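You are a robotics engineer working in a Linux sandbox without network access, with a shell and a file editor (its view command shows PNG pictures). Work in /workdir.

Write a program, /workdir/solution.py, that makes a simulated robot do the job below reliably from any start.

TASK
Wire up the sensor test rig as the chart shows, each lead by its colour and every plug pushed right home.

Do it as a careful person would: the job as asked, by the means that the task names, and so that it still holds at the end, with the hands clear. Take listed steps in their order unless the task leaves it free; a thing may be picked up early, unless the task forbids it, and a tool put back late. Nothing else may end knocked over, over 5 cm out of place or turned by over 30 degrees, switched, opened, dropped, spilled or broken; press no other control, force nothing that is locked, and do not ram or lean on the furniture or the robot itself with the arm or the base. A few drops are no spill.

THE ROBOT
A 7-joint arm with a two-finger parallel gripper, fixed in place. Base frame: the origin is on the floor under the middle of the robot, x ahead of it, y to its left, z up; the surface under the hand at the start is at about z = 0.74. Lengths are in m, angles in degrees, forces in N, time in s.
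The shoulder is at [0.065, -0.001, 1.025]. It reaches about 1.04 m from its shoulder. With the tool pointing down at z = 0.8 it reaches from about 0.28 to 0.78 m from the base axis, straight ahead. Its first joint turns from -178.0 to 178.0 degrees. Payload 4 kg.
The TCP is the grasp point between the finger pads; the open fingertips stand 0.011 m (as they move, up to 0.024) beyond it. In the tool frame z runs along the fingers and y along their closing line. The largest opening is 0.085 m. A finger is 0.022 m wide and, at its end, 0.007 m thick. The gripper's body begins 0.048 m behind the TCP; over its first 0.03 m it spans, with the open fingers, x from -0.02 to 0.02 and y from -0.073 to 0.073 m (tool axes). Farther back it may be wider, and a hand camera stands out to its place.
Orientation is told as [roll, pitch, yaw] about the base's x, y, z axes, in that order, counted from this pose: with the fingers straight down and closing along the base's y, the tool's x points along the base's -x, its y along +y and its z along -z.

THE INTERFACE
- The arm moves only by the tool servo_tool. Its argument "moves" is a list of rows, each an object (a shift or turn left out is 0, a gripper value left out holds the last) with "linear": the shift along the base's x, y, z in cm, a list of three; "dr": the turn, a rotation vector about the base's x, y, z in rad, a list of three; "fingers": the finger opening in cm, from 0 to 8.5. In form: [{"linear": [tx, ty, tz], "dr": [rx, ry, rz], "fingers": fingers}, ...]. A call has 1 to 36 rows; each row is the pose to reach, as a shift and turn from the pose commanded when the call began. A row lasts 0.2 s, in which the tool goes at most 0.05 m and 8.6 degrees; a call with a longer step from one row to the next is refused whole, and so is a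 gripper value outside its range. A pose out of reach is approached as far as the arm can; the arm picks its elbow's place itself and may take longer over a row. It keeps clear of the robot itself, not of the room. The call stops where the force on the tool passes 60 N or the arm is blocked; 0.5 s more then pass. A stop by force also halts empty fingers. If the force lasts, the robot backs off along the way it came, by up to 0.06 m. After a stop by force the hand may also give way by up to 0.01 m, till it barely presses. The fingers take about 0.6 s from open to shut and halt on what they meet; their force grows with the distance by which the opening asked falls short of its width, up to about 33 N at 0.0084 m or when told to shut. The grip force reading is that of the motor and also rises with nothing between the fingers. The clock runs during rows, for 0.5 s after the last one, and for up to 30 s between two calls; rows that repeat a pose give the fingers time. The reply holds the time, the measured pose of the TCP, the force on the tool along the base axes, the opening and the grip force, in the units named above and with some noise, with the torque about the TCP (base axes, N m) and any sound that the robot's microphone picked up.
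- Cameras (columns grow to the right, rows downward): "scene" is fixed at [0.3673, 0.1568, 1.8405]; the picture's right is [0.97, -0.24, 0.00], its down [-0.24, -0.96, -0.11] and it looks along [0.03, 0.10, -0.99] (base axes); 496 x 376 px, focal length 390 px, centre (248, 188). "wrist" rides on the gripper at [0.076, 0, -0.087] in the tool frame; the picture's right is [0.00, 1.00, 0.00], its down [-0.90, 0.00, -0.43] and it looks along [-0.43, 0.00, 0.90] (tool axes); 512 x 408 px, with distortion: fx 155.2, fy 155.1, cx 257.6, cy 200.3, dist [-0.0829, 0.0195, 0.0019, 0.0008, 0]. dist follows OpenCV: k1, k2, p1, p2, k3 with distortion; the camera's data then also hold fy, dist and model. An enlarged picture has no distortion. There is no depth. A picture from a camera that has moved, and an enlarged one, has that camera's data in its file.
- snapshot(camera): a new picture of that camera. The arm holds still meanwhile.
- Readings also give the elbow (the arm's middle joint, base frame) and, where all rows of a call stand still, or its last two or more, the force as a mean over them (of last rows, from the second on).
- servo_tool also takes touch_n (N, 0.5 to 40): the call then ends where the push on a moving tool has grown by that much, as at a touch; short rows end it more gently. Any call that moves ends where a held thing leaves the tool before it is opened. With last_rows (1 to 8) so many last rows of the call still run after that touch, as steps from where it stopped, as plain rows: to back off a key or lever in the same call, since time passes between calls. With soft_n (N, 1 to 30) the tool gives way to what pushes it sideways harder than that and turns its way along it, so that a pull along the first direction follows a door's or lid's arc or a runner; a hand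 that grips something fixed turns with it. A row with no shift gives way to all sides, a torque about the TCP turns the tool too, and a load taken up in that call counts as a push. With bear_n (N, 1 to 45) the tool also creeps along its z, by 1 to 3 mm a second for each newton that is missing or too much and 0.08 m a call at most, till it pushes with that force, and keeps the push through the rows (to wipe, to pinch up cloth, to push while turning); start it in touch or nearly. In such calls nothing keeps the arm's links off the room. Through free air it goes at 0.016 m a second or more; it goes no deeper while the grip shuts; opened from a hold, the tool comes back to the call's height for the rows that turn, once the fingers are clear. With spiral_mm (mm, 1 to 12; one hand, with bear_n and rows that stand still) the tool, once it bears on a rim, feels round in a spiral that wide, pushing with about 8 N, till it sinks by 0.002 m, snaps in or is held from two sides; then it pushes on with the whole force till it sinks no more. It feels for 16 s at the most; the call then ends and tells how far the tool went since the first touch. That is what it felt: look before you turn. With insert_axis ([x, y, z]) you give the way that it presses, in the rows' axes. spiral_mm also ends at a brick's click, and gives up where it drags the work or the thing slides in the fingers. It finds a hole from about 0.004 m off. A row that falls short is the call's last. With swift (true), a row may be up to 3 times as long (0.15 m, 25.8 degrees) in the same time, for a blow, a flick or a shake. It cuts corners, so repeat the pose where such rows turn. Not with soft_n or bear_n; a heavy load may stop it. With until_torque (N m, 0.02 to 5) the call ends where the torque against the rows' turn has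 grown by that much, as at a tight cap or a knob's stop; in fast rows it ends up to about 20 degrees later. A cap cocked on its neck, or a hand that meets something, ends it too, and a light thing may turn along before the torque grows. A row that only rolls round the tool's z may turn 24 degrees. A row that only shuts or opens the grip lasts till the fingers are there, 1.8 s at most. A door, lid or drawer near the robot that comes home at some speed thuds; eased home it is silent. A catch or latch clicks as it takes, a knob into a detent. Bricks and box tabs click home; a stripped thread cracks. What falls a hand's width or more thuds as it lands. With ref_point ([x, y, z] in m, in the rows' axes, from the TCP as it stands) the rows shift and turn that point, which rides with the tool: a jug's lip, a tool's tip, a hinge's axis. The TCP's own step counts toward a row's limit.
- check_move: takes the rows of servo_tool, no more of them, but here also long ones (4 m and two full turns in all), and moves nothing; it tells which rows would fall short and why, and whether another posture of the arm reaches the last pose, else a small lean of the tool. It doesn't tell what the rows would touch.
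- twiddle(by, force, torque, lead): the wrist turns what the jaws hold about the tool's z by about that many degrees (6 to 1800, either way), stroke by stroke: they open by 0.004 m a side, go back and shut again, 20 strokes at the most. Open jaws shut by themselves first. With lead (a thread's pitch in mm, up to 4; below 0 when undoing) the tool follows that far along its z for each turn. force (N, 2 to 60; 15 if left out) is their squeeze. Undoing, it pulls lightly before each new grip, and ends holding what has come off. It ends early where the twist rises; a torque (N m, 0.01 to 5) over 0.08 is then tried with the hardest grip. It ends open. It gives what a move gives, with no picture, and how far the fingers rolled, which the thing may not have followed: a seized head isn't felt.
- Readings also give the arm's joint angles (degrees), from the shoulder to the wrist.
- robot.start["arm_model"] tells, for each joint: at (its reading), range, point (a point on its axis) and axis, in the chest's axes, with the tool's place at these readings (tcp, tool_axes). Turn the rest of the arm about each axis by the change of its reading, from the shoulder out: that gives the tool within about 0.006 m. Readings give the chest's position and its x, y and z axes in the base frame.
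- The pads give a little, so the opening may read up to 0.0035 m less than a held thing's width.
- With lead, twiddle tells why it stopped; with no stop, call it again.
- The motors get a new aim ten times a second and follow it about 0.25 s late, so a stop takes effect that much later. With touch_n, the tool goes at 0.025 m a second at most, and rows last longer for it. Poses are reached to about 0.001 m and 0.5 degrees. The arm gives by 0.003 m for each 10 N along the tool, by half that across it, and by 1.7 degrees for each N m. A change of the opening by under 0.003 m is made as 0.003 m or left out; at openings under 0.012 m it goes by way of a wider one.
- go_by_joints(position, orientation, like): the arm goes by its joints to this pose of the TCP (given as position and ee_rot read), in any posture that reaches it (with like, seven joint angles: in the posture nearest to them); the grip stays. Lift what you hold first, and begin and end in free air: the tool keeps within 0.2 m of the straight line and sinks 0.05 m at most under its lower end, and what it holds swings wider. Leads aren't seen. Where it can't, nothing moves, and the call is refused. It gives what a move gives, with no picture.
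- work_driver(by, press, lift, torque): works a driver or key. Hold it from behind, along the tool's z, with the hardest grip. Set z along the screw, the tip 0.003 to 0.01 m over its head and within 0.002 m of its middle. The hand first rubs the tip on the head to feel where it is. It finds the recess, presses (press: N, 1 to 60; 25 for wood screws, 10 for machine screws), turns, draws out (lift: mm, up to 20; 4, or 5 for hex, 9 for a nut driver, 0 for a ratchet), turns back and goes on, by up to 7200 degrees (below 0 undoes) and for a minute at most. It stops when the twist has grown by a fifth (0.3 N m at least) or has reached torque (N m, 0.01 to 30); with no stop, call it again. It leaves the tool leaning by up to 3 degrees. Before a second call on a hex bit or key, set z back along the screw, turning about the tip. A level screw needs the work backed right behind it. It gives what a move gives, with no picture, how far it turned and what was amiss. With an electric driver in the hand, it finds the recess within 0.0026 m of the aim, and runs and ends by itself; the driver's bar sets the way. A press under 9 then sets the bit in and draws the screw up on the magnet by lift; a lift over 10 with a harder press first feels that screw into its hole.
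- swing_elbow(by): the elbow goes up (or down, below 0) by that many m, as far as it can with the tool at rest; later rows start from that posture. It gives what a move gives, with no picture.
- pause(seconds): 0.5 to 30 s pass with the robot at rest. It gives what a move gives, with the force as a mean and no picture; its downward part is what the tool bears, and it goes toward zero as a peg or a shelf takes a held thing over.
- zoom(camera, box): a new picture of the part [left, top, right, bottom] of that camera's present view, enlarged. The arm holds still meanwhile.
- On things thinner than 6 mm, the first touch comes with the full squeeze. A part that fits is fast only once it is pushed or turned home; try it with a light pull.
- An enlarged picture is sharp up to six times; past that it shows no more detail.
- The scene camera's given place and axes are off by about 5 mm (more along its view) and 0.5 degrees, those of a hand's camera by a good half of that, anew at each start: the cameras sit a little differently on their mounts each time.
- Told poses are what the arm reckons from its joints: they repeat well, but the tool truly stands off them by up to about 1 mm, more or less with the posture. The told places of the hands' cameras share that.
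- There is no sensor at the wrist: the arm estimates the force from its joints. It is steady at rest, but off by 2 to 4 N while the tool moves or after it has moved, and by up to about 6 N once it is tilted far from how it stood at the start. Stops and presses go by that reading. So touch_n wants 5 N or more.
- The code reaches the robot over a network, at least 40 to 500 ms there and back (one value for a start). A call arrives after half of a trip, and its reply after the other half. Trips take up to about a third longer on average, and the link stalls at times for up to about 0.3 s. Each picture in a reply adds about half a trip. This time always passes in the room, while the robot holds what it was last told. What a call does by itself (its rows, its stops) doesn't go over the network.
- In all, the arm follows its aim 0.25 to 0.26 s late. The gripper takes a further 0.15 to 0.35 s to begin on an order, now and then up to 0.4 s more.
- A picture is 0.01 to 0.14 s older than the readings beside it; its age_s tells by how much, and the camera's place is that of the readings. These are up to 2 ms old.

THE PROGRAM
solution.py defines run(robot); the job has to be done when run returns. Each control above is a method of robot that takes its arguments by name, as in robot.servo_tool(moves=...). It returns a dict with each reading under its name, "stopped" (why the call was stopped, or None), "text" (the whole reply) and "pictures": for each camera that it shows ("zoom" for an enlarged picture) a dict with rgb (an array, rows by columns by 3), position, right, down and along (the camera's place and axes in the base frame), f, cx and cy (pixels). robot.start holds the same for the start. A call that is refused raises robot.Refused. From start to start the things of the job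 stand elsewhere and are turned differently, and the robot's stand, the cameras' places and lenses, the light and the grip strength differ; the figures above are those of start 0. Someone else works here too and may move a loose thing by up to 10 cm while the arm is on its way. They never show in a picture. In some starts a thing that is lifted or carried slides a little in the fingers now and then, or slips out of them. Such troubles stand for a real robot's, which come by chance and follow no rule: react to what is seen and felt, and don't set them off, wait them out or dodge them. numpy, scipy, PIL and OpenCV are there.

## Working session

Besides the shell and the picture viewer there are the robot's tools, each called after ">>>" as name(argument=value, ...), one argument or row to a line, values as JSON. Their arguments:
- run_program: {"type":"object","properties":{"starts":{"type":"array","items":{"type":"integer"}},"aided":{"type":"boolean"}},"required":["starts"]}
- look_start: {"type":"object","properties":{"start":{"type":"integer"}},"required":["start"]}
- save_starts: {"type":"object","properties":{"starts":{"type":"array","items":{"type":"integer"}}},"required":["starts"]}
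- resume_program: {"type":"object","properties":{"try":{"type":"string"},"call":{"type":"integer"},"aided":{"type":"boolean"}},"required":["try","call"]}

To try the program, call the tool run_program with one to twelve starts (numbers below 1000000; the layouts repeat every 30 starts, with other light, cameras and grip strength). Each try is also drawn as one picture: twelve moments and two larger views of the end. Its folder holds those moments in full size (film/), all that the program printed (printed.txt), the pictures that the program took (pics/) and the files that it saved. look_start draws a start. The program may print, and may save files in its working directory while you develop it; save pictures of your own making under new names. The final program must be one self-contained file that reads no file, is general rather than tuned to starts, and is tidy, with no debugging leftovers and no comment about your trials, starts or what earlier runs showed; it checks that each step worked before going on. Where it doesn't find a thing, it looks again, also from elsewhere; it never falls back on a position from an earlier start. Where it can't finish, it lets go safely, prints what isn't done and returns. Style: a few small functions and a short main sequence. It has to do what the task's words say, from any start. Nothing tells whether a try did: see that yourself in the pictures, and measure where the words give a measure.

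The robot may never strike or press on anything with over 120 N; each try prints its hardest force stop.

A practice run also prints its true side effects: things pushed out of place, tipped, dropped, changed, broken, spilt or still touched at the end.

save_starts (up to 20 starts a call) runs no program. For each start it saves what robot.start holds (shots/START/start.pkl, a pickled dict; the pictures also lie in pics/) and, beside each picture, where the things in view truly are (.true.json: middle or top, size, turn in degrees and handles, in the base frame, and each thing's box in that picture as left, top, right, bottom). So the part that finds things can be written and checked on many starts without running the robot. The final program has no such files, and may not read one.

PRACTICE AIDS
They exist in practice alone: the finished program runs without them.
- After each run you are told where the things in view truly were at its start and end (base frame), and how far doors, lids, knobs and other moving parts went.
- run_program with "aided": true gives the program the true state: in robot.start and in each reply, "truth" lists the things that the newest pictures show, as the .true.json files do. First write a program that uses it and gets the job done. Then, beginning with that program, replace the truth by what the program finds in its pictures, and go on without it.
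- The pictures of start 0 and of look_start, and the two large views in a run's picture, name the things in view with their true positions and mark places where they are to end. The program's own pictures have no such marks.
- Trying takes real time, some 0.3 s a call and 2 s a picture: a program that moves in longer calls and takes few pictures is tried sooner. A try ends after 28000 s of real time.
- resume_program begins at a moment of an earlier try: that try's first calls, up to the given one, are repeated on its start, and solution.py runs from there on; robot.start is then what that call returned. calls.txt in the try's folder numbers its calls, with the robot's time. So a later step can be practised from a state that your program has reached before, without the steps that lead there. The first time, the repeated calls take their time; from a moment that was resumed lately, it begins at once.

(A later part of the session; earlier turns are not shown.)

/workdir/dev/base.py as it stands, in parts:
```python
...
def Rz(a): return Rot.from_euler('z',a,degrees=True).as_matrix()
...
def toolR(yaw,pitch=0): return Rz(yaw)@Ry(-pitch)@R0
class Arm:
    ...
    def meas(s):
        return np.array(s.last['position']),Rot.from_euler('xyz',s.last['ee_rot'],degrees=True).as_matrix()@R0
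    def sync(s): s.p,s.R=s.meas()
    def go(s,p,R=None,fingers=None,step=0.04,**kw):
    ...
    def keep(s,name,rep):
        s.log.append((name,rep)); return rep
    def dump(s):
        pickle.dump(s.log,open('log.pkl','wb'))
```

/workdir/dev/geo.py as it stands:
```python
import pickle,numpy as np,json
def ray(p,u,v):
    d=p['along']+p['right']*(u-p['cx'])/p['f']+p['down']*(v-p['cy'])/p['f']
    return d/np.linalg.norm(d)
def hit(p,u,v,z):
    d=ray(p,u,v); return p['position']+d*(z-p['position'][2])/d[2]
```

>>> run_program(
  starts=[0],
  aided=true,
)

```text
start 0: the program ran to its end; ended at 19 s after 23 calls; force stops 0; side effects: none; picture: runs/003_start0/film.png
truly, at the start (base frame, m): blue lead middle [0.509, 0.111, 0.743]; blue plug middle [0.502, 0.235, 0.744], turned -21.0 degrees; blue plug middle [0.598, 0.197, 0.744], turned -21.0 degrees; yellow lead middle [0.141, 0.551, 0.743]; yellow plug middle [0.222, 0.648, 0.746], turned -64.0 degrees; yellow plug middle [0.267, 0.554, 0.746], turned -64.0 degrees; green lead middle [0.37, 0.298, 0.743]; green plug middle [0.434, 0.414, 0.746], turned -60.0 degrees; green plug middle [0.486, 0.324, 0.746], turned -60.0 degrees; white lead middle [0.207, 0.362, 0.743]; white plug middle [0.292, 0.452, 0.744], turned -68.0 degrees; white plug middle [0.331, 0.356, 0.744], turned -68.0 degrees; red lead middle [0.694, 0.014, 0.743]; red plug middle [0.691, 0.138, 0.745], turned -23.0 degrees; red plug middle [0.786, 0.098, 0.745], turned -23.0 degrees
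truly, at the end (base frame, m): blue lead middle [0.509, 0.111, 0.743]; blue plug middle [0.502, 0.235, 0.744], turned -21.0 degrees; blue plug middle [0.598, 0.197, 0.744], turned -21.0 degrees; yellow lead middle [0.141, 0.551, 0.743]; yellow plug middle [0.222, 0.648, 0.746], turned -64.0 degrees; yellow plug middle [0.267, 0.554, 0.746], turned -64.0 degrees; green lead middle [0.37, 0.298, 0.743]; green plug middle [0.434, 0.414, 0.746], turned -60.0 degrees; green plug middle [0.486, 0.324, 0.746], turned -60.0 degrees; white lead middle [0.207, 0.362, 0.743]; white plug middle [0.292, 0.452, 0.744], turned -68.0 degrees; white plug middle [0.331, 0.356, 0.744], turned -68.0 degrees; red lead middle [0.694, 0.014, 0.743]; red plug middle [0.691, 0.138, 0.745], turned -23.0 degrees; red plug middle [0.786, 0.098, 0.745], turned -23.0 degrees; red log book middle [1.022, 0.293, 0.749], turned -53.0 degrees
.0, 0.0], [0.0, 0.0, 1.0]]
2.85 times; it has an f, cx and cy of its own {'position': array([0.4524, 0.2552, 0.8462]), 'right': array([-6.994e-01,  7.148e-01, -5.000e-04]), 'down': array([0.4555, 0.4462, 0.7704]), 'along': array([ 0.5509,  0.5385, -0.6376]), 'f': 442.5, 'cx': 258.3, 'cy': 90.2, 'age_s': 0.072} (410, 512, 3)
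time_s: 14.2
position: [0.6039, 0.2514, 0.8001]
ee_rot: [-0.1, -24.8, 44.4]
contact_force: [0.2, -2.0, 1.9]
wrist_torque: [0.19, 0.11, 0.14]
grip_width: 0.0851
grip_force: 0.0
joint angles: [-3.8, 50.4, -38.2, 98.4, 52.3, 22.1, 161.0]
elbow: [0.3808, -0.0281, 1.2959]
joints allow a turn about the tool's z of: [360.0, -30.0]
chest position: [0.0001, -0.0001, 1.0247]
chest axes: [[1.0, 0.0, 0.0], [0.0, 1.0, 0.0], [0.0, 0.0, 1.0]]
2.85 times; it has an f, cx and cy of its own {'position': array([0.5285, 0.1772, 0.8464]), 'right': array([-0.6994,  0.7147, -0.001 ]), 'down': array([0.455 , 0.4462, 0.7706]), 'along': array([ 0.5513,  0.5385, -0.6373]), 'f': 442.5, 'cx': 258.3, 'cy': 90.2, 'age_s': 0.073} (410, 512, 3)
time_s: 16.0
position: [0.6607, 0.1938, 0.8004]
ee_rot: [0.0, -24.8, 44.4]
contact_force: [1.5, -0.8, 1.1]
wrist_torque: [0.08, 0.24, 0.23]
grip_width: 0.0851
grip_force: 0.0
joint angles: [-16.6, 59.4, -51.8, 89.6, 58.0, 33.6, 169.5]
elbow: [0.4021, -0.1099, 1.243]
joints allow a turn about the tool's z of: [360.0, -10.0]
chest position: [0.0001, -0.0001, 1.0247]
chest axes: [[1.0, -0.0001, 0.0], [0.0001, 1.0, 0.0], [0.0, 0.0, 1.0]]
2.85 times; it has an f, cx and cy of its own {'position': array([0.5848, 0.1204, 0.8466]), 'right': array([-0.6996,  0.7146, -0.001 ]), 'down': array([0.4548, 0.4463, 0.7707]), 'along': array([ 0.5512,  0.5387, -0.6372]), 'f': 442.5, 'cx': 258.3, 'cy': 90.2, 'age_s': 0.079} (410, 512, 3)
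time_s: 18.1
position: [0.7228, 0.1298, 0.8003]
ee_rot: [0.1, -24.8, 44.3]
contact_force: [1.1, 0.9, 1.4]
wrist_torque: [-0.2, 0.2, 0.12]
grip_width: 0.0851
grip_force: 0.1
joint angles: [-26.9, 79.3, -80.9, 76.6, 79.3, 59.1, 175.6]
elbow: [0.4231, -0.1959, 1.109]
joints allow a turn about the tool's z of: [360.0, 0.0]
chest position: [0.0001, -0.0001, 1.0247]
chest axes: [[1.0, -0.0001, 0.0], [0.0001, 1.0, 0.0], [0.0, 0.0, 1.0]]
2.85 times; it has an f, cx and cy of its own {'position': array([0.6475, 0.0558, 0.8463]), 'right': array([-0.6994,  0.7147, -0.0008]), 'down': array([0.455 , 0.4462, 0.7706]), 'along': array([ 0.5511,  0.5386, -0.6373]), 'f': 442.5, 'cx': 258.3, 'cy': 90.2, 'age_s': 0.077} (410, 512, 3)
```

```bash
cd /workdir; ls runs/003_start0 runs/003_start0/pics; head -50 runs/003_start0/printed.txt; cat runs/003_start0/calls.txt | cut -c1-200; cat > dev/mont.py <<'E'
import sys
from PIL import Image
def mont(files,out,cols=3,scale=1):
    ims=[Image.open(f).convert('RGB') if isinstance(f,str) else Image.fromarray(f) for f in files]
    W=int(max(i.width for i in ims)*scale);H=int(max(i.height for i in ims)*scale)
    M=Image.new('RGB',(W*cols,H*((len(ims)+cols-1)//cols)))
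    for k,i in enumerate(ims): M.paste(i.resize((int(i.width*scale),int(i.height*scale)),Image.LANCZOS),(k%cols*W,k//cols*H))
    M.save(out)
if __name__=='__main__': mont(sys.argv[4:],sys.argv[1],int(sys.argv[2]),float(sys.argv[3]))
E
python3 dev/mont.py /tmp/a.png 3 1 runs/003_start0/pics/*wrist.png;python3 dev/mont.py /tmp/b.png 3 1 runs/003_start0/pics/*zoom*.png
```

```text
runs/003_start0:
calls.txt
film
film.png
log.pkl
pics
printed.txt
solution.py

runs/003_start0/pics:
000_scene.json
000_scene.png
000_wrist.json
000_wrist.png
002_wrist.json
002_wrist.png
005_wrist.json
005_wrist.png
006_zoom.json
006_zoom.png
008_wrist.json
008_wrist.png
009_zoom.json
009_zoom.png
011_wrist.json
011_wrist.png
012_zoom.json
012_zoom.png
015_wrist.json
015_wrist.png
016_zoom.json
016_zoom.png
018_wrist.json
018_wrist.png
019_zoom.json
019_zoom.png
021_wrist.json
021_wrist.png
022_zoom.json
022_zoom.png
025_wrist.json
025_wrist.png
026_zoom.json
026_zoom.png
time_s: 2.8
position: [0.4602, 0.3122, 1.0001]
ee_rot: [0.3, 0.0, 44.3]
contact_force: [-0.5, 1.3, 0.9]
wrist_torque: [-0.17, -0.11, 0.06]
grip_width: 0.0851
grip_force: 0.1
joint angles: [22.0, 31.8, -27.0, 75.4, 14.0, 76.1, 175.4]
elbow: [0.2661, 0.077, 1.384]
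joints allow a turn about the tool's z of: [360.0, -30.0]
chest position: [0.0001, -0.0001, 1.0247]
chest axes: [[1.0, 0.0, 0.0], [0.0, 1.0, 0.0], [0.0, 0.0, 1.0]] dict_keys(['stopped', 'text', 'time_s', 'position', 'ee_rot', 'contact_force', 'wrist_torque', 'grip_width', 'grip_force', 'joint angles', 'elbow', "joints allow a turn about the tool's z of", 'chest position', 'chest axes', 'truth', 'pictures']) dict_keys([])
time_s: 5.9
position: [0.2828, 0.58, 0.7998]
ee_rot: [-0.1, -24.7, 44.3]
contact_force: [1.7, -0.8, 2.3]
wrist_torque: [0.08, 0.26, 0.25]
grip_width: 0.0851
grip_force: 0.1
joint angles: [71.8, 45.9, -5.2, 93.3, 41.4, 24.7, 114.1]
elbow: [0.1599, 0.2851, 1.318]
joints allow a turn about the tool's z of: [360.0, -80.0]
chest position: [0.0002, -0.0001, 1.0247]
chest axes: [[1.0, 0.0, -0.0001], [0.0, 1.0, 0.0], [0.0001, 0.0, 1.0]]
2.85 times; it has an f, cx and cy of its own {'position': array([0.2073, 0.5059, 0.8464]), 'right': array([-6.996e-01,  7.145e-01, -4.000e-04]), 'down': array([0.4552, 0.4462, 0.7705]), 'along': array([ 0.5507,  0.5389, -0.6375]), 'f': 442.5, 'cx': 258.3, 'cy': 90.2, 'age_s': 0.086} (410, 512, 3)
time_s: 7.7
position: [0.3528, 0.5077, 0.8007]
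ee_rot: [0.1, -24.9, 44.4]
contact_force: [1.9, -1.9, 1.6]
wrist_torque: [0.14, 0.33, 0.29]
grip_width: 0.0851
grip_force: 0.2
joint angles: [60.8, 42.1, -5.0, 102.8, 45.2, 16.1, 118.9]
elbow: [0.2021, 0.2429, 1.337]
joints allow a turn about the tool's z of: [360.0, -80.0]
chest position: [0.0001, -0.0001, 1.0247]
chest axes: [[1.0, 0.0, 0.0], [0.0, 1.0, 0.0], [0.0, 0.0, 1.0]]
2.85 times; it has an f, cx and cy of its own {'position': array([0.2773, 0.4336, 0.8462]), 'right': array([-6.994e-01,  7.148e-01, -4.000e-04]), 'down': array([0.4551, 0.4457, 0.7709]), 'along': array([ 0.5511,  0.5389, -0.637 ]), 'f': 442.5, 'cx': 258.3, 'cy': 90.2, 'age_s': 0.072} (410, 512, 3)
time_s: 9.6
position: [0.4435, 0.4146, 0.8003]
ee_rot: [0.0, -24.8, 44.5]
contact_force: [2.9, 0.3, 2.3]
wrist_torque: [-0.2, 0.47, 0.36]
grip_width: 0.0851
grip_force: 0.0
joint angles: [40.6, 40.5, -10.7, 108.0, 49.6, 10.5, 130.0]
elbow: [0.2711, 0.1729, 1.3449]
joints allow a turn about the tool's z of: [360.0, -70.0]
chest position: [0.0001, -0.0001, 1.0247]
chest axes: [[1.0, 0.0, 0.0], [0.0, 1.0, 0.0], [0.0, 0.0, 1.0]]
1 2.8 s servo_tool
2 3.0 s snapshot
3 5.9 s servo_tool
4 6.0 s snapshot
5 6.2 s zoom
6 7.7 s servo_tool
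7 7.9 s snapshot
8 8.1 s zoom
9 9.6 s servo_tool
10 10.0 s snapshot
11 10.2 s zoom
12 11.8 s servo_tool
13 11.9 s snapshot
14 12.2 s zoom
15 14.2 s servo_tool
16 14.5 s snapshot
17 14.7 s zoom
18 16.0 s servo_tool
19 16.2 s snapshot
20 16.5 s zoom
21 18.1 s servo_tool
22 18.4 s snapshot
23 18.7 s zoom
```

View /tmp/a.png

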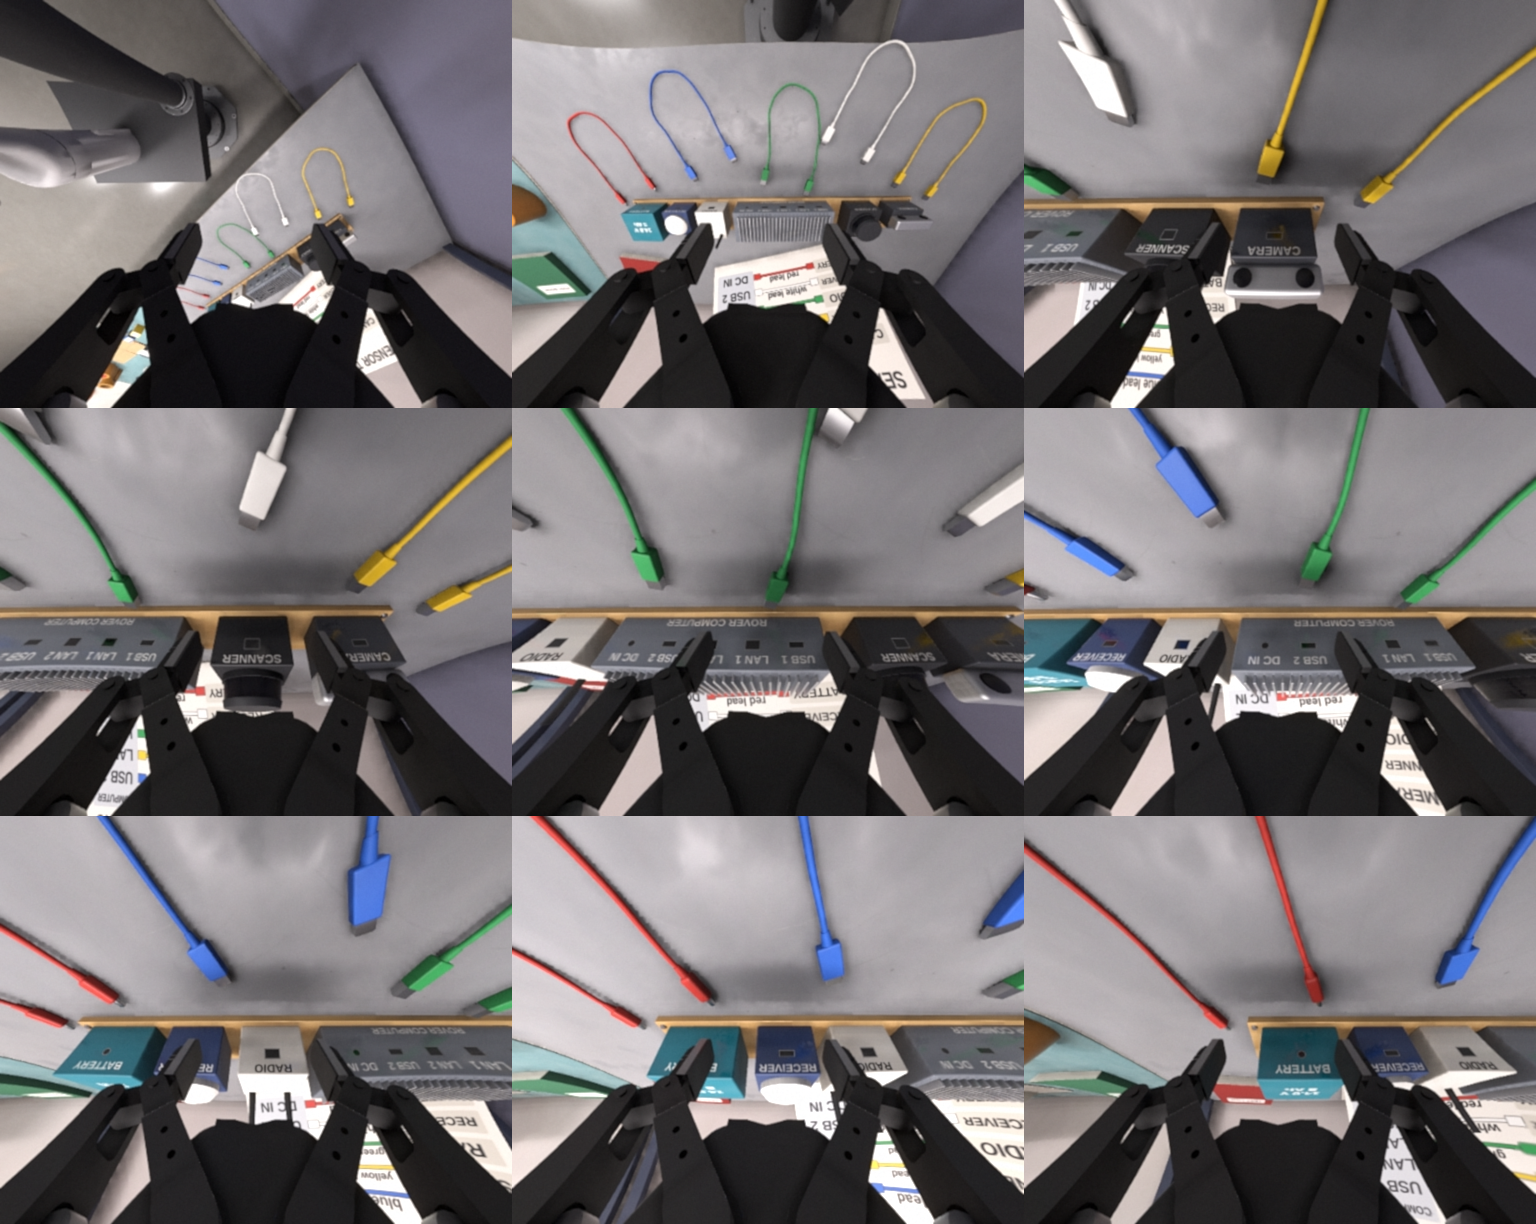

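View /tmp/b.png

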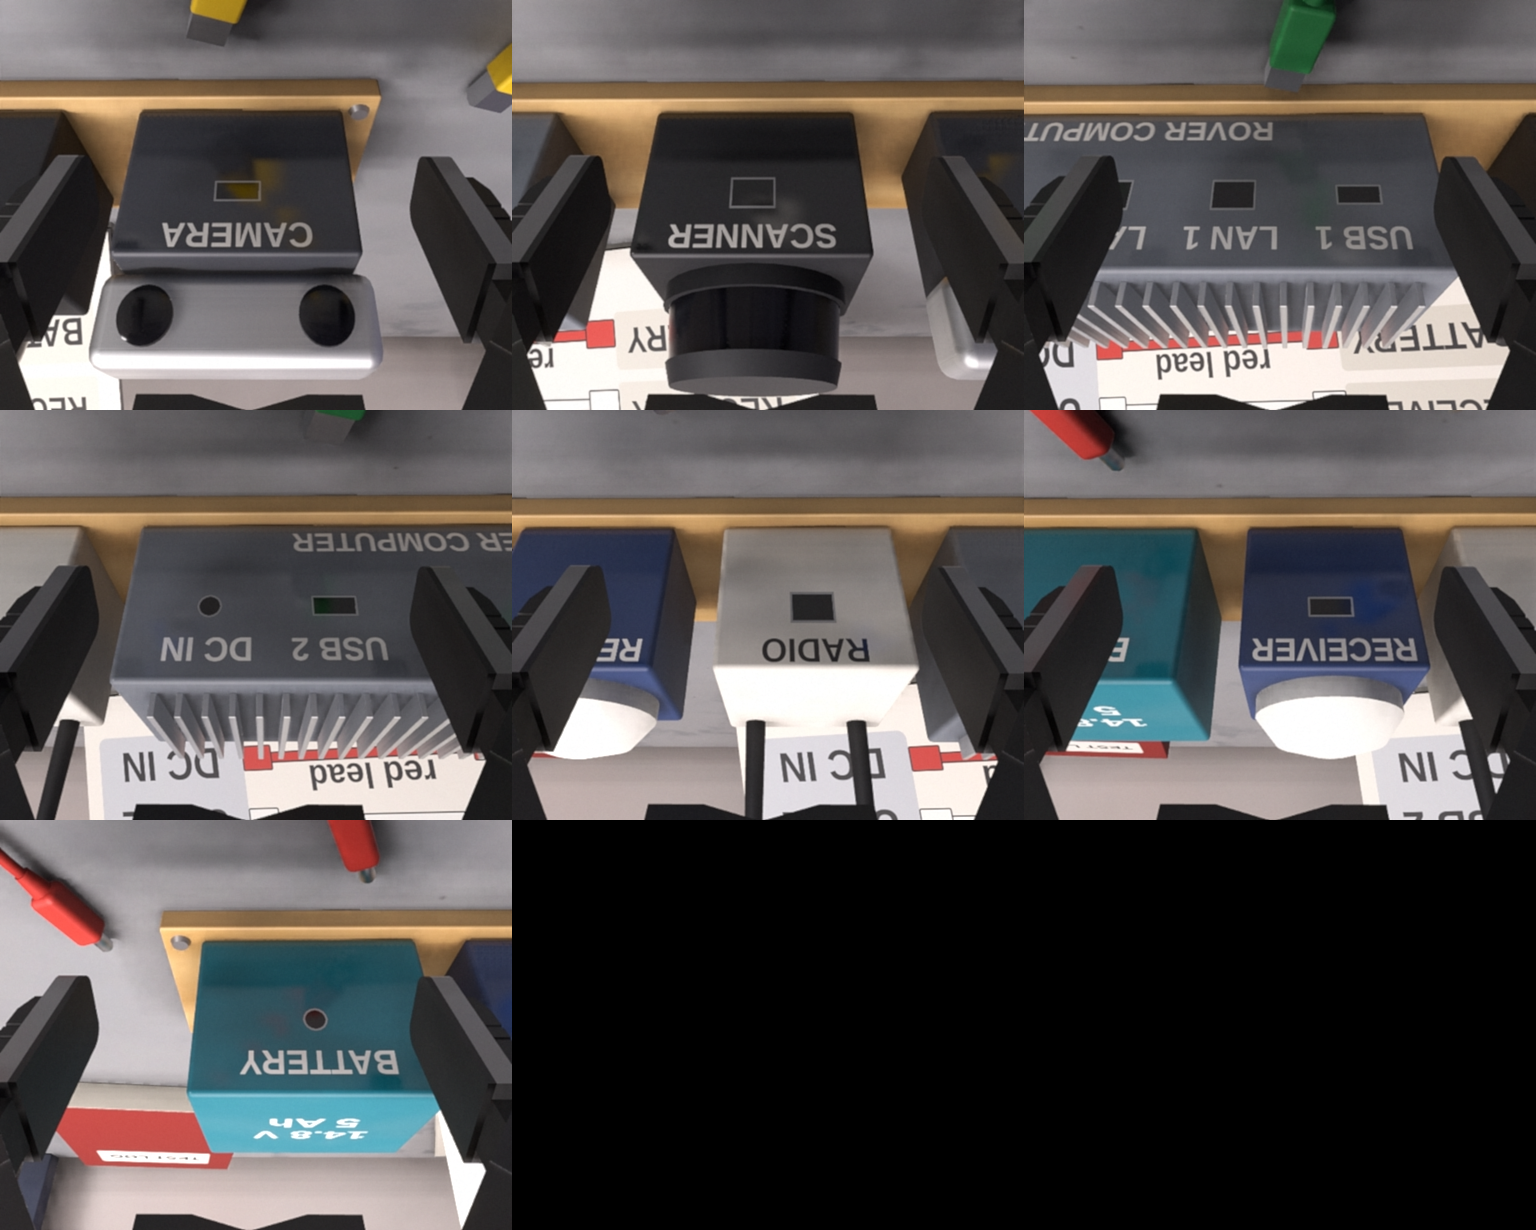

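```bash
cd /workdir; cat dev/base.py > solution.py; cat >> solution.py <<'E'
import time
def run(robot):
    a=Arm(robot)
    o=np.array([0.2766,0.643,0]);u=np.array([0.511,-0.5225,0]);u/=np.linalg.norm(u);n=np.array([-u[1],u[0],0]);yaw=np.degrees(np.arctan2(n[1],n[0]))
    def zoomat(name,P,mag):
        p,R=a.meas(); c=p+R@[0.076,0,-0.087]; ax=R@np.array([[0,1,0],[-.902,0,-.4316],[-.4316,0,.902]]).T
        q=ax.T@(P-c); x,y=q[:2]/q[2]; r2=x*x+y*y; k=1-0.0829*r2+0.0195*r2*r2
        U,V=257.6+155.2*x*k,200.3+155.1*y*k; w,h=256/mag,204/mag
        r=a.keep(name,robot.zoom(camera='wrist',box=[U-w,V-h,U+w,V+h])); return r
    a.go(o+0.2*u-0.1*n+[0,0,0.95],toolR(yaw,0))
    # calibration views round the computer's left sockets
    T=o+0.26*u+0.008*n+[0,0,0.78]
    for k,(dy,pit,back,z,ds) in enumerate([(0,30,.07,.80,0),(0,30,.07,.80,-.05),(0,30,.07,.80,.05),(0,10,.08,.80,0),(-30,25,.08,.80,0),(-55,25,.08,.80,0),(15,25,.08,.80,0),(0,45,.07,.81,0),(0,30,.12,.85,0)]):
        R=toolR(yaw+dy,pit); f=Rz(yaw+dy)@[1,0,0]
        p=T-back*f+ds*u; p[2]=z
        r=a.go(p,R); print(k,r['joint angles'])
        zoomat(f'c{k}',T,2.5)
    # plugs
    for name,P,y in [('yel',[0.267,0.554,0.746],26),('whi',[0.292,0.452,0.744],22),('gre',[0.434,0.414,0.746],30)]:
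        P=np.array(P); f=Rz(y)@[1,0,0]
        a.go(P+[0,0,0.1],toolR(y,0))
        a.go(P+0.04*f*0+[0,0,0.035],toolR(y,0)); zoomat(name+'0',P,4)
        a.go(P-0.05*f+[0,0,0.11],toolR(y-90,0))
        g=Rz(y-90)@[1,0,0]
        r=a.go(P-0.03*g+[0,0,0.05],toolR(y-90,30)); zoomat(name+'1',P,4); print(r['text'])
        a.go(P-0.05*f+[0,0,0.11],toolR(y-90,0))
    # fingers
    P=np.array([0.38,0.40,0.80]); a.go(P+[0,0,.05],toolR(20,0));
    for w in [8.5,3.0,1.6,0]:
        r=a.go(P,fingers=w); r=a.go(P,fingers=w); print(w,r['grip_width'],r['grip_force']); zoomat(f'f{w}',P-[0,0,.01],3)
    for w in [0,1.6,3.0]:
        a.go([0.38,0.40,0.775],fingers=w)
        r=a.go([0.38,0.40,0.75],step=0.002,touch_n=6); print(w,r['text'])
        r=robot.pause(seconds=0.5); print(r['position'],r['contact_force'])
        a.last=r;a.sync()
    a.go(P)
    rows=[dict(linear=[30,-30,0],dr=[0,0,0.9])]
    print(robot.check_move(moves=rows))
    a.dump()
E
```

```text
(no output)
```

>>> run_program(
  starts=[0],
  aided=true,
)

```text
start 0: the program ran to its end; ended at 82 s after 64 calls; force stops 0; side effects: none; picture: runs/004_start0/film.png
truly, at the start (base frame, m): blue lead middle [0.509, 0.111, 0.743]; blue plug middle [0.502, 0.235, 0.744], turned -21.0 degrees; blue plug middle [0.598, 0.197, 0.744], turned -21.0 degrees; yellow lead middle [0.141, 0.551, 0.743]; yellow plug middle [0.222, 0.648, 0.746], turned -64.0 degrees; yellow plug middle [0.267, 0.554, 0.746], turned -64.0 degrees; green lead middle [0.37, 0.298, 0.743]; green plug middle [0.434, 0.414, 0.746], turned -60.0 degrees; green plug middle [0.486, 0.324, 0.746], turned -60.0 degrees; white lead middle [0.207, 0.362, 0.743]; white plug middle [0.292, 0.452, 0.744], turned -68.0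 degrees; white plug middle [0.331, 0.356, 0.744], turned -68.0 degrees; red lead middle [0.694, 0.014, 0.743]; red plug middle [0.691, 0.138, 0.745], turned -23.0 degrees; red plug middle [0.786, 0.098, 0.745], turned -23.0 degrees
truly, at the end (base frame, m): blue lead middle [0.509, 0.111, 0.743]; blue plug middle [0.502, 0.235, 0.744], turned -21.0 degrees; blue plug middle [0.598, 0.197, 0.744], turned -21.0 degrees; yellow lead middle [0.141, 0.551, 0.743]; yellow plug middle [0.222, 0.648, 0.746], turned -64.0 degrees; yellow plug middle [0.267, 0.554, 0.746], turned -64.0 degrees; green lead middle [0.37, 0.298, 0.743]; green plug middle [0.434, 0.414, 0.746], turned -59.0 degrees; green plug middle [0.486, 0.324, 0.746], turned -60.0 degrees; white lead middle [0.207, 0.362, 0.743]; white plug middle [0.292, 0.452, 0.744], turned -68.0 degrees; white plug middle [0.331, 0.356, 0.744], turned -68.0 degrees; red lead middle [0.694, 0.014, 0.743]; red plug middle [0.691, 0.138, 0.745], turned -23.0 degrees; red plug middle [0.786, 0.098, 0.745], turned -23.0 degrees; wiring chart middle [0.677, 0.603, 0.873], turned -29.0 degrees
he last pose)', 'truth': [{'name': 'blue lead', 'centre': [0.509, 0.111, 0.743], 'corners': [[0.454, 0.07, 0.742], [0.511, 0.043, 0.742], [0.591, 0.178, 0.744], [0.494, 0.216, 0.744]], 'top_z': 0.745}, {'name': 'blue plug', 'centre': [0.502, 0.235, 0.744], 'size': [0.016, 0.009, 0.046], 'yaw': -21.0, 'tilt': 90, 'foot_top_z': [0.74, 0.749]}, {'name': 'blue plug', 'centre': [0.598, 0.197, 0.744], 'size': [0.016, 0.009, 0.046], 'yaw': -21.0, 'tilt': 90, 'foot_top_z': [0.74, 0.749]}, {'name': 'yellow lead', 'centre': [0.141, 0.551, 0.743], 'corners': [[0.111, 0.494, 0.742], [0.247, 0.544, 0.746], [0.202, 0.638, 0.746], [0.073, 0.555, 0.742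]], 'top_z': 0.746}, {'name': 'yellow plug', 'centre': [0.222, 0.648, 0.746], 'size': [0.014, 0.012, 0.048], 'yaw': -64.0, 'tilt': 90, 'foot_top_z': [0.74, 0.752]}, {'name': 'yellow plug', 'centre': [0.267, 0.554, 0.746], 'size': [0.014, 0.012, 0.048], 'yaw': -64.0, 'tilt': 90, 'foot_top_z': [0.74, 0.752]}, {'name': 'green lead', 'centre': [0.37, 0.298, 0.743], 'corners': [[0.345, 0.229, 0.742], [0.467, 0.313, 0.746], [0.415, 0.403, 0.746], [0.307, 0.279, 0.742]], 'top_z': 0.746}, {'name': 'green plug', 'centre': [0.434, 0.414, 0.746], 'size': [0.014, 0.012, 0.048], 'yaw': -59.0, 'tilt': 90, 'foot_top_z': [0.74, 0.752]}, {'name': 'green plug', 'centre': [0.486, 0.324, 0.746], 'size': [0.014, 0.012, 0.048], 'yaw': -60.0, 'tilt': 90, 'foot_top_z': [0.74, 0.752]}, {'name': 'white lead', 'centre': [0.207, 0.362, 0.743], 'corners': [[0.165, 0.307, 0.742], [0.311, 0.348, 0.744], [0.273, 0.444, 0.744], [0.142, 0.378, 0.742]], 'top_z': 0.745}, {'name': 'white plug', 'centre': [0.292, 0.452, 0.744], 'size': [0.016, 0.009, 0.046], 'yaw': -68.0, 'tilt': 90, 'foot_top_z': [0.74, 0.749]}, {'name': 'white plug', 'centre': [0.331, 0.356, 0.744], 'size': [0.016, 0.009, 0.046], 'yaw': -68.0, 'tilt': 90, 'foot_top_z': [0.74, 0.749]}, {'name': 'red lead', 'centre': [0.694, 0.014, 0.743], 'corners': [[0.639, -0.026, 0.742], [0.695, -0.058, 0.742], [0.778, 0.078, 0.745], [0.682, 0.119, 0.745]], 'top_z': 0.746}, {'name': 'red plug', 'centre': [0.691, 0.138, 0.745], 'size': [0.011, 0.011, 0.046], 'yaw': -23.0, 'tilt': 90, 'foot_top_z': [0.74, 0.751]}, {'name': 'red plug', 'centre': [0.786, 0.098, 0.745], 'size': [0.011, 0.011, 0.046], 'yaw': -23.0, 'tilt': 90, 'foot_top_z': [0.74, 0.751]}, {'name': 'wiring chart', 'centre': [0.677, 0.603, 0.873], 'size': [0.42, 0.193, 0.265], 'yaw': -29.0, 'tilt':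 0, 'foot_top_z': [0.74, 1.005]}], 'pictures': {}}
```

```bash
cd /workdir; d=$(ls -d runs/* | tail -1); echo $d; grep -v chest $d/printed.txt | cut -c1-900;  python3 dev/mont.py /tmp/b.png 3 1 $(ls $d/pics/*zoom*.png | head -9); python3 dev/mont.py /tmp/a.png 4 1 $(ls $d/pics/*zoom*.png | tail -10)
```

```text
runs/004_start0
0 [60.4, 38.5, 12.9, 117.7, 37.9, -6.9, 133.1]
1 [69.8, 39.5, 16.1, 116.1, 33.7, -4.4, 130.2]
2 [51.1, 38.3, 10.0, 118.1, 44.2, -8.7, 134.0]
3 [33.0, 44.6, -27.1, 97.2, 34.9, 36.3, 145.4]
4 [67.0, 41.4, 4.9, 104.4, 42.5, 23.2, 92.5]
5 [73.8, 47.2, 7.4, 91.0, 30.3, 40.4, 79.3]
6 [26.9, 40.9, -23.7, 112.9, 61.7, 8.9, 137.7]
7 [79.5, 46.7, 37.9, 130.7, 22.6, -39.0, 138.1]
8 [62.6, 27.9, 13.7, 125.0, 49.0, -3.3, 122.5]
time_s: 31.0
position: [0.2533, 0.5789, 0.8069]
ee_rot: [2.4, -29.9, -67.1]
contact_force: [-10.4, -27.0, 20.6]
wrist_torque: [0.82, -1.21, -0.54]
grip_width: 0.084
grip_force: 0.0
joint angles: [82.0, 79.4, 14.9, 15.6, 5.0, 108.5, 38.0]
elbow: [0.1229, 0.4089, 1.1008]
joints allow a turn about the tool's z of: [220.0, -130.0]
time_s: 42.2
position: [0.2811, 0.4796, 0.7946]
ee_rot: [-0.2, -29.9, -68.1]
contact_force: [-0.9, -0.1, -0.3]
wrist_torque: [-0.12, -0.16, 0.16]
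grip_width: 0.0851
grip_force: 0.1
joint angles: [81.6, 62.7, 15.9, 58.1, 4.7, 83.6, 39.1]
elbow: [0.1198, 0.3699, 1.2161]
joints allow a turn about the tool's z of: [250.0, -160.0]
time_s: 53.1
position: [0.427, 0.4326, 0.8138]
ee_rot: [2.7, -30.8, -62.9]
contact_force: [-1.2, -17.7, 29.8]
wrist_torque: [0.53, -0.97, -0.16]
grip_width: 0.0821
grip_force: 0.2
joint angles: [72.1, 60.3, 20.1, 61.3, 10.1, 75.1, 54.4]
elbow: [0.1779, 0.347, 1.2309]
joints allow a turn about the tool's z of: [270.0, -140.0]
8.5 0.0851 0.1
3.0 0.0299 0.1
1.6 0.0161 0.0
0 0.0 24.8
STOP stopped in row 9: the force on the tool changed by as much as was asked; the commanded pose now lies on the row's line, as far along as the tool got
0 time_s: 70.8
position: [0.3801, 0.4, 0.7642]
ee_rot: [0.0, -0.1, 19.9]
contact_force: [-0.4, -0.1, 2.1]
wrist_torque: [-0.07, -0.1, 0.15]
grip_width: 0.0
grip_force: 24.8
joint angles: [43.5, 48.0, -12.8, 92.0, 14.4, 41.5, 136.9]
elbow: [0.29, 0.2099, 1.308]
joints allow a turn about the tool's z of: [360.0, -70.0]
stopped in row 9: the force on the tool changed by as much as was asked; the commanded pose now lies on the row's line, as far along as the tool got
[0.3802, 0.4002, 0.7642] [-0.2, 0.4, 1.4]
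STOP stopped in row 7: the force on the tool changed by as much as was asked; the commanded pose now lies on the row's line, as far along as the tool got
1.6 time_s: 75.5
position: [0.38, 0.3999, 0.7676]
ee_rot: [0.0, -0.2, 19.8]
contact_force: [-1.2, -1.0, 1.6]
wrist_torque: [0.06, -0.17, 0.22]
grip_width: 0.0161
grip_force: 0.3
joint angles: [43.3, 47.6, -13.1, 92.1, 14.7, 41.9, 136.6]
elbow: [0.2889, 0.208, 1.3099]
joints allow a turn about the tool's z of: [360.0, -70.0]
stopped in row 7: the force on the tool changed by as much as was asked; the commanded pose now lies on the row's line, as far along as the tool got
[0.38, 0.3999, 0.7676] [-1.0, -1.1, 1.7]
STOP stopped in row 7: the force on the tool changed by as much as was asked; the commanded pose now lies on the row's line, as far along as the tool got
3.0 time_s: 80.1
position: [0.38, 0.3999, 0.7673]
ee_rot: [-0.1, -0.2, 19.8]
contact_force: [-0.9, -0.8, 2.4]
wrist_torque: [-0.05, -0.16, 0.03]
grip_width: 0.0299
grip_force: 0.2
joint angles: [43.2, 47.7, -13.3, 92.1, 15.0, 41.9, 136.4]
elbow: [0.29, 0.2079, 1.3089]
joints allow a turn about the tool's z of: [360.0, -70.0]
stopped in row 7: the force on the tool changed by as much as was asked; the commanded pose now lies on the row's line, as far along as the tool got
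[0.38, 0.3999, 0.7673] [-0.7, -0.9, 2.4]
{'stopped': None, 'text': 'would fall short: row 1 (row 1: joint 7 at its end (1 is at the shoulder); short by 0.104 m and 12.0 degrees; another posture of the arm reaches the last pose)', 'would fall short': 'row 1 (row 1: joint 7 at its end (1 is at the shoulder); short by 0.104 m and 12.0 degrees; another posture of the arm reaches the last pose)', 'truth': [{'name': 'blue lead', 'centre': [0.509, 0.111, 0.743], 'corners': [[0.454, 0.07, 0.742], [0.511, 0.043, 0.742], [0.591, 0.178, 0.744], [0.494, 0.216, 0.744]], 'top_z': 0.745}, {'name': 'blue plug', 'centre': [0.502, 0.235, 0.744], 'size': [0.016, 0.009, 0.046], 'yaw': -21.0, 'tilt': 90, 'foot_top_z': [0.74, 0.749]}, {'name': 'blue plug', 'centre': [0.598, 0.197, 0.744], 'size': [0.016, 0.009, 0.046], 'yaw': -21.0, 'tilt': 90, 'foot_top_z': [0.74, 0.749]}, {'name': 'yellow lead', 'centre': [0.141, 0.551, 0.743], 'corners': [[0.111,
```

View /tmp/a.png

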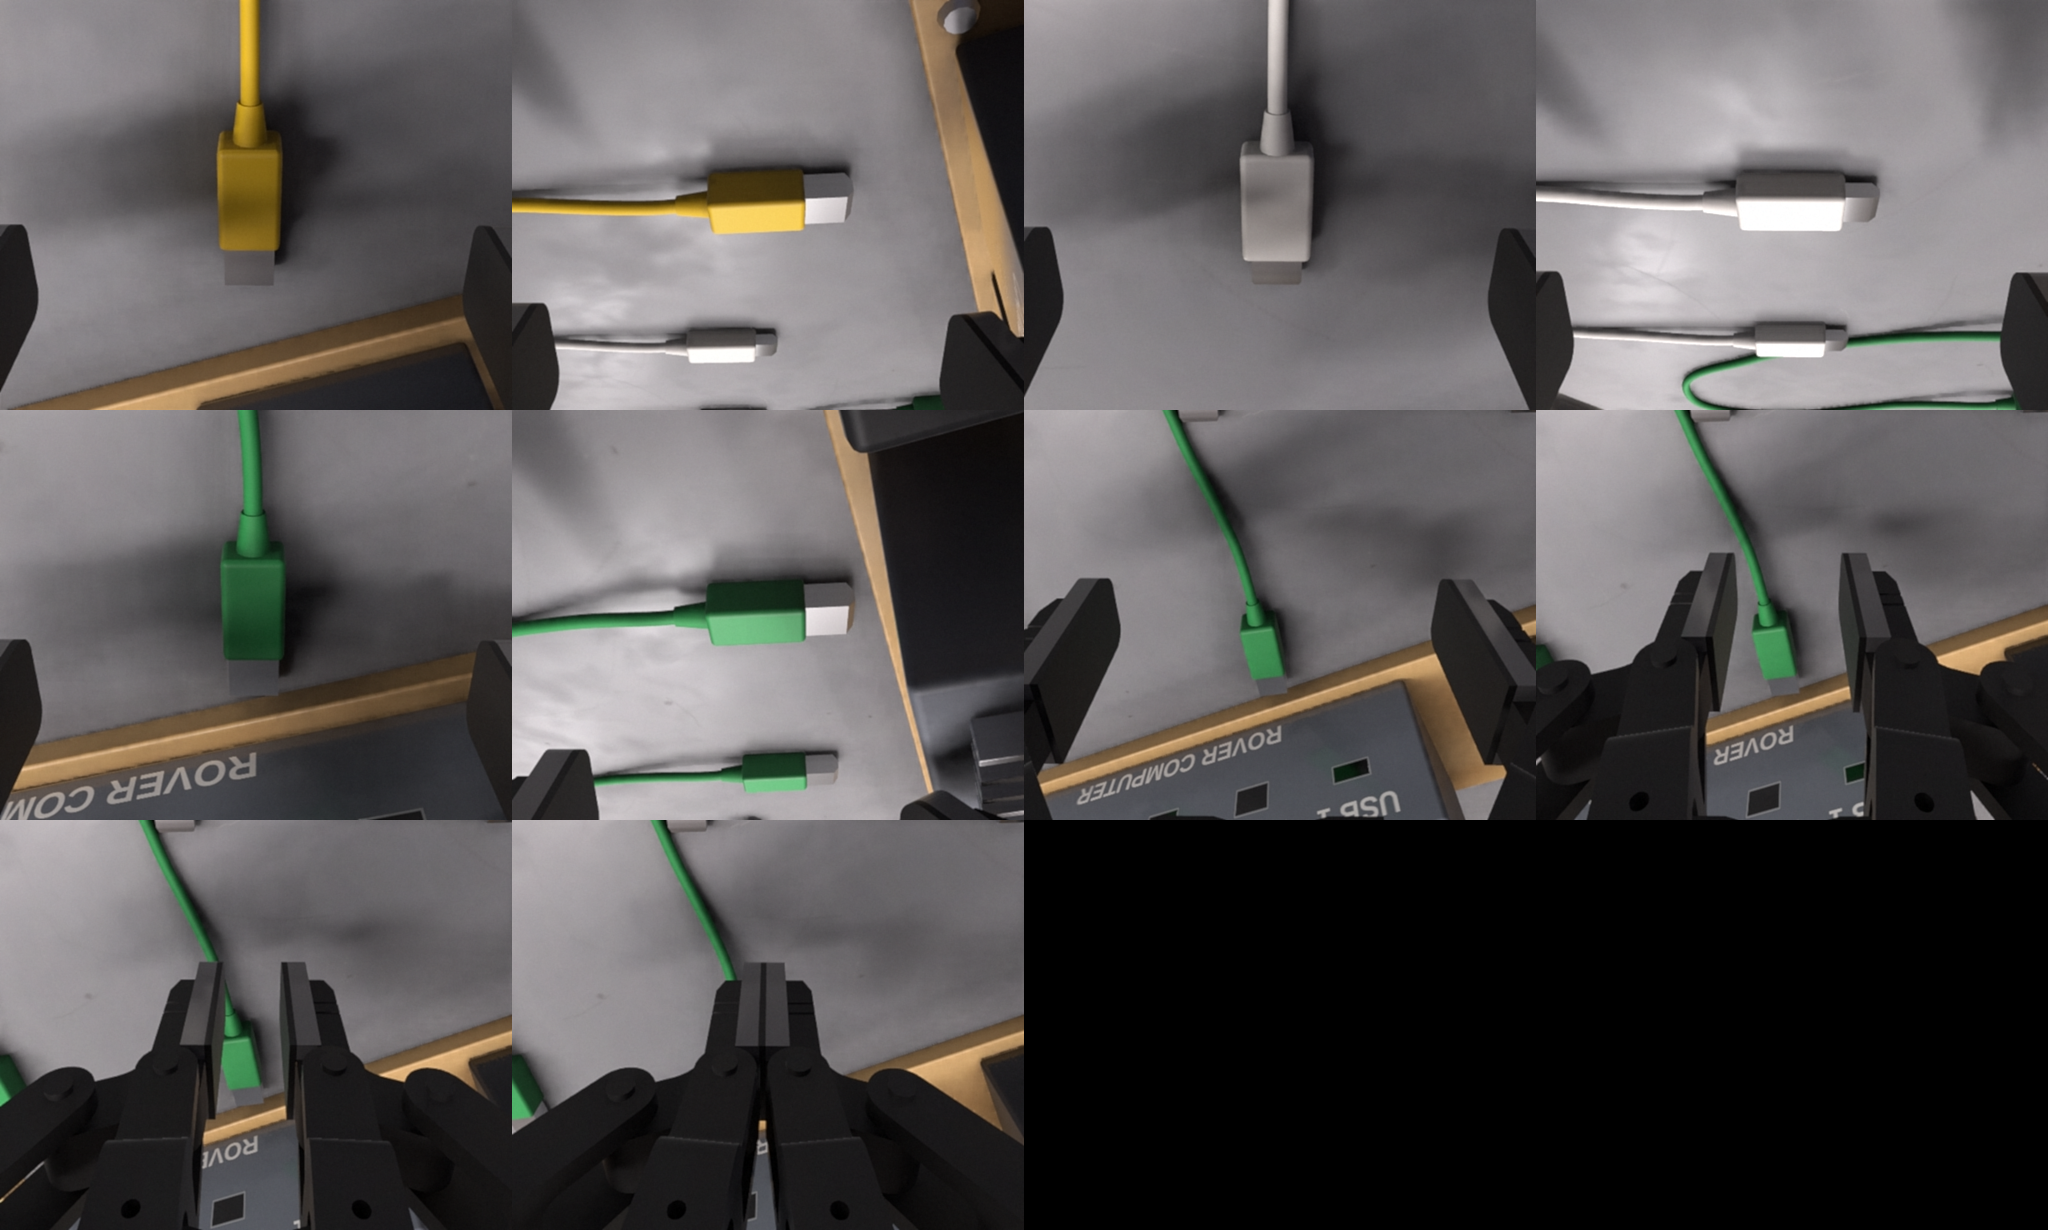

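View /tmp/b.png

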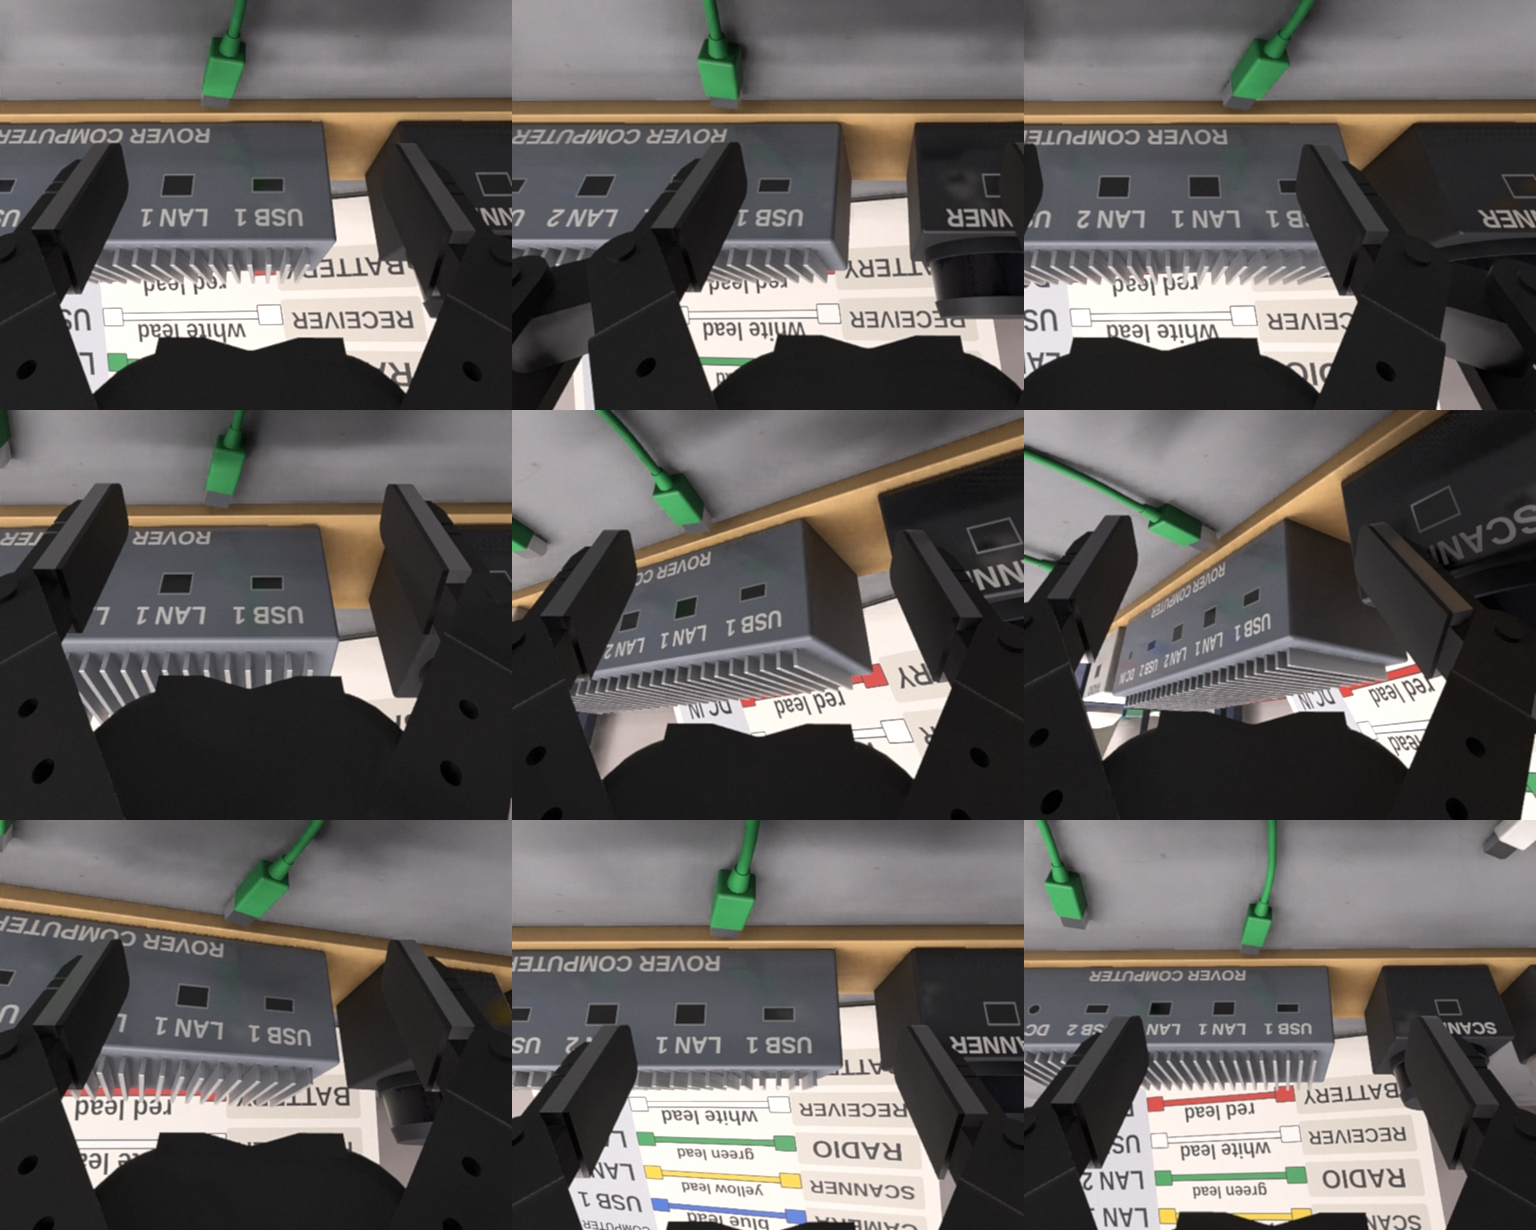

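```bash
cd /workdir; cat >> dev/geo.py <<'E'
import cv2
from PIL import Image
from scipy.spatial.transform import Rotation as Rot
def project(p,P):
    q=(np.asarray(P)-p['position'])@np.array([p['right'],p['down'],p['along']]).T
    z=np.maximum(q[...,2],1e-4);x,y=q[...,0]/z,q[...,1]/z
    if 'dist' in p:
        k1,k2,p1,p2,k3=p['dist'];r=x*x+y*y;k=1+k1*r+k2*r*r+k3*r**3
        x,y=x*k+2*p1*x*y+p2*(r+2*x*x),y*k+p1*(r+2*y*y)+2*p2*x*y
    return np.stack([p['cx']+p['f']*x,p['cy']+p.get('fy',p['f'])*y],-1)
def rect(p,o,ex,ey,xs,ys):
    P=o+xs[None,:,None]*ex+ys[:,None,None]*ey
    uv=project(p,P).astype(np.float32)-0.5
    return cv2.remap(p['rgb'],uv[...,0],uv[...,1],cv2.INTER_LINEAR)
def load(run): return dict(pickle.load(open(f'/workdir/runs/{run}/log.pkl','rb')))
def pic(r): return list(r['pictures'].values())[0]
E
cat > dev/t1.py <<'E'
from geo import *
from mont import mont
L=load('004_start0');L3=load('003_start0')
o=np.array([0.2766,0.643,0]);u=np.array([0.511,-0.5225,0]);u/=np.linalg.norm(u);n=np.array([-u[1],u[0],0]);Z=np.array([0,0,1.])
ims=[]
for k in range(9):
    ims.append(rect(pic(L[f'c{k}']),o+0.008*n,u,Z,np.arange(0.2,0.33,0.00025),np.arange(0.82,0.74,-0.00025)))
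mont(ims,'/tmp/a.png',3)
ims=[]
for s in [0.05,0.15,0.28,0.40,0.51,0.59,0.68]:
    ims.append(rect(pic(L3[f'z{s}']),o+0.008*n,u,Z,np.arange(s-.06,s+.06,0.00025),np.arange(0.85,0.74,-0.00025)))
mont(ims,'/tmp/b.png',4)
print(pic(L['c0'])['position'], L['c0']['position'])
E
cd dev; python3 t1.py
```

```text
Traceback (most recent call last):
  File "/workdir/dev/t1.py", line 13, in <module>
    print(pic(L['c0'])['position'], L['c0']['position'])
                                    ~~~~~~~^^^^^^^^^^^^
KeyError: 'position'
```

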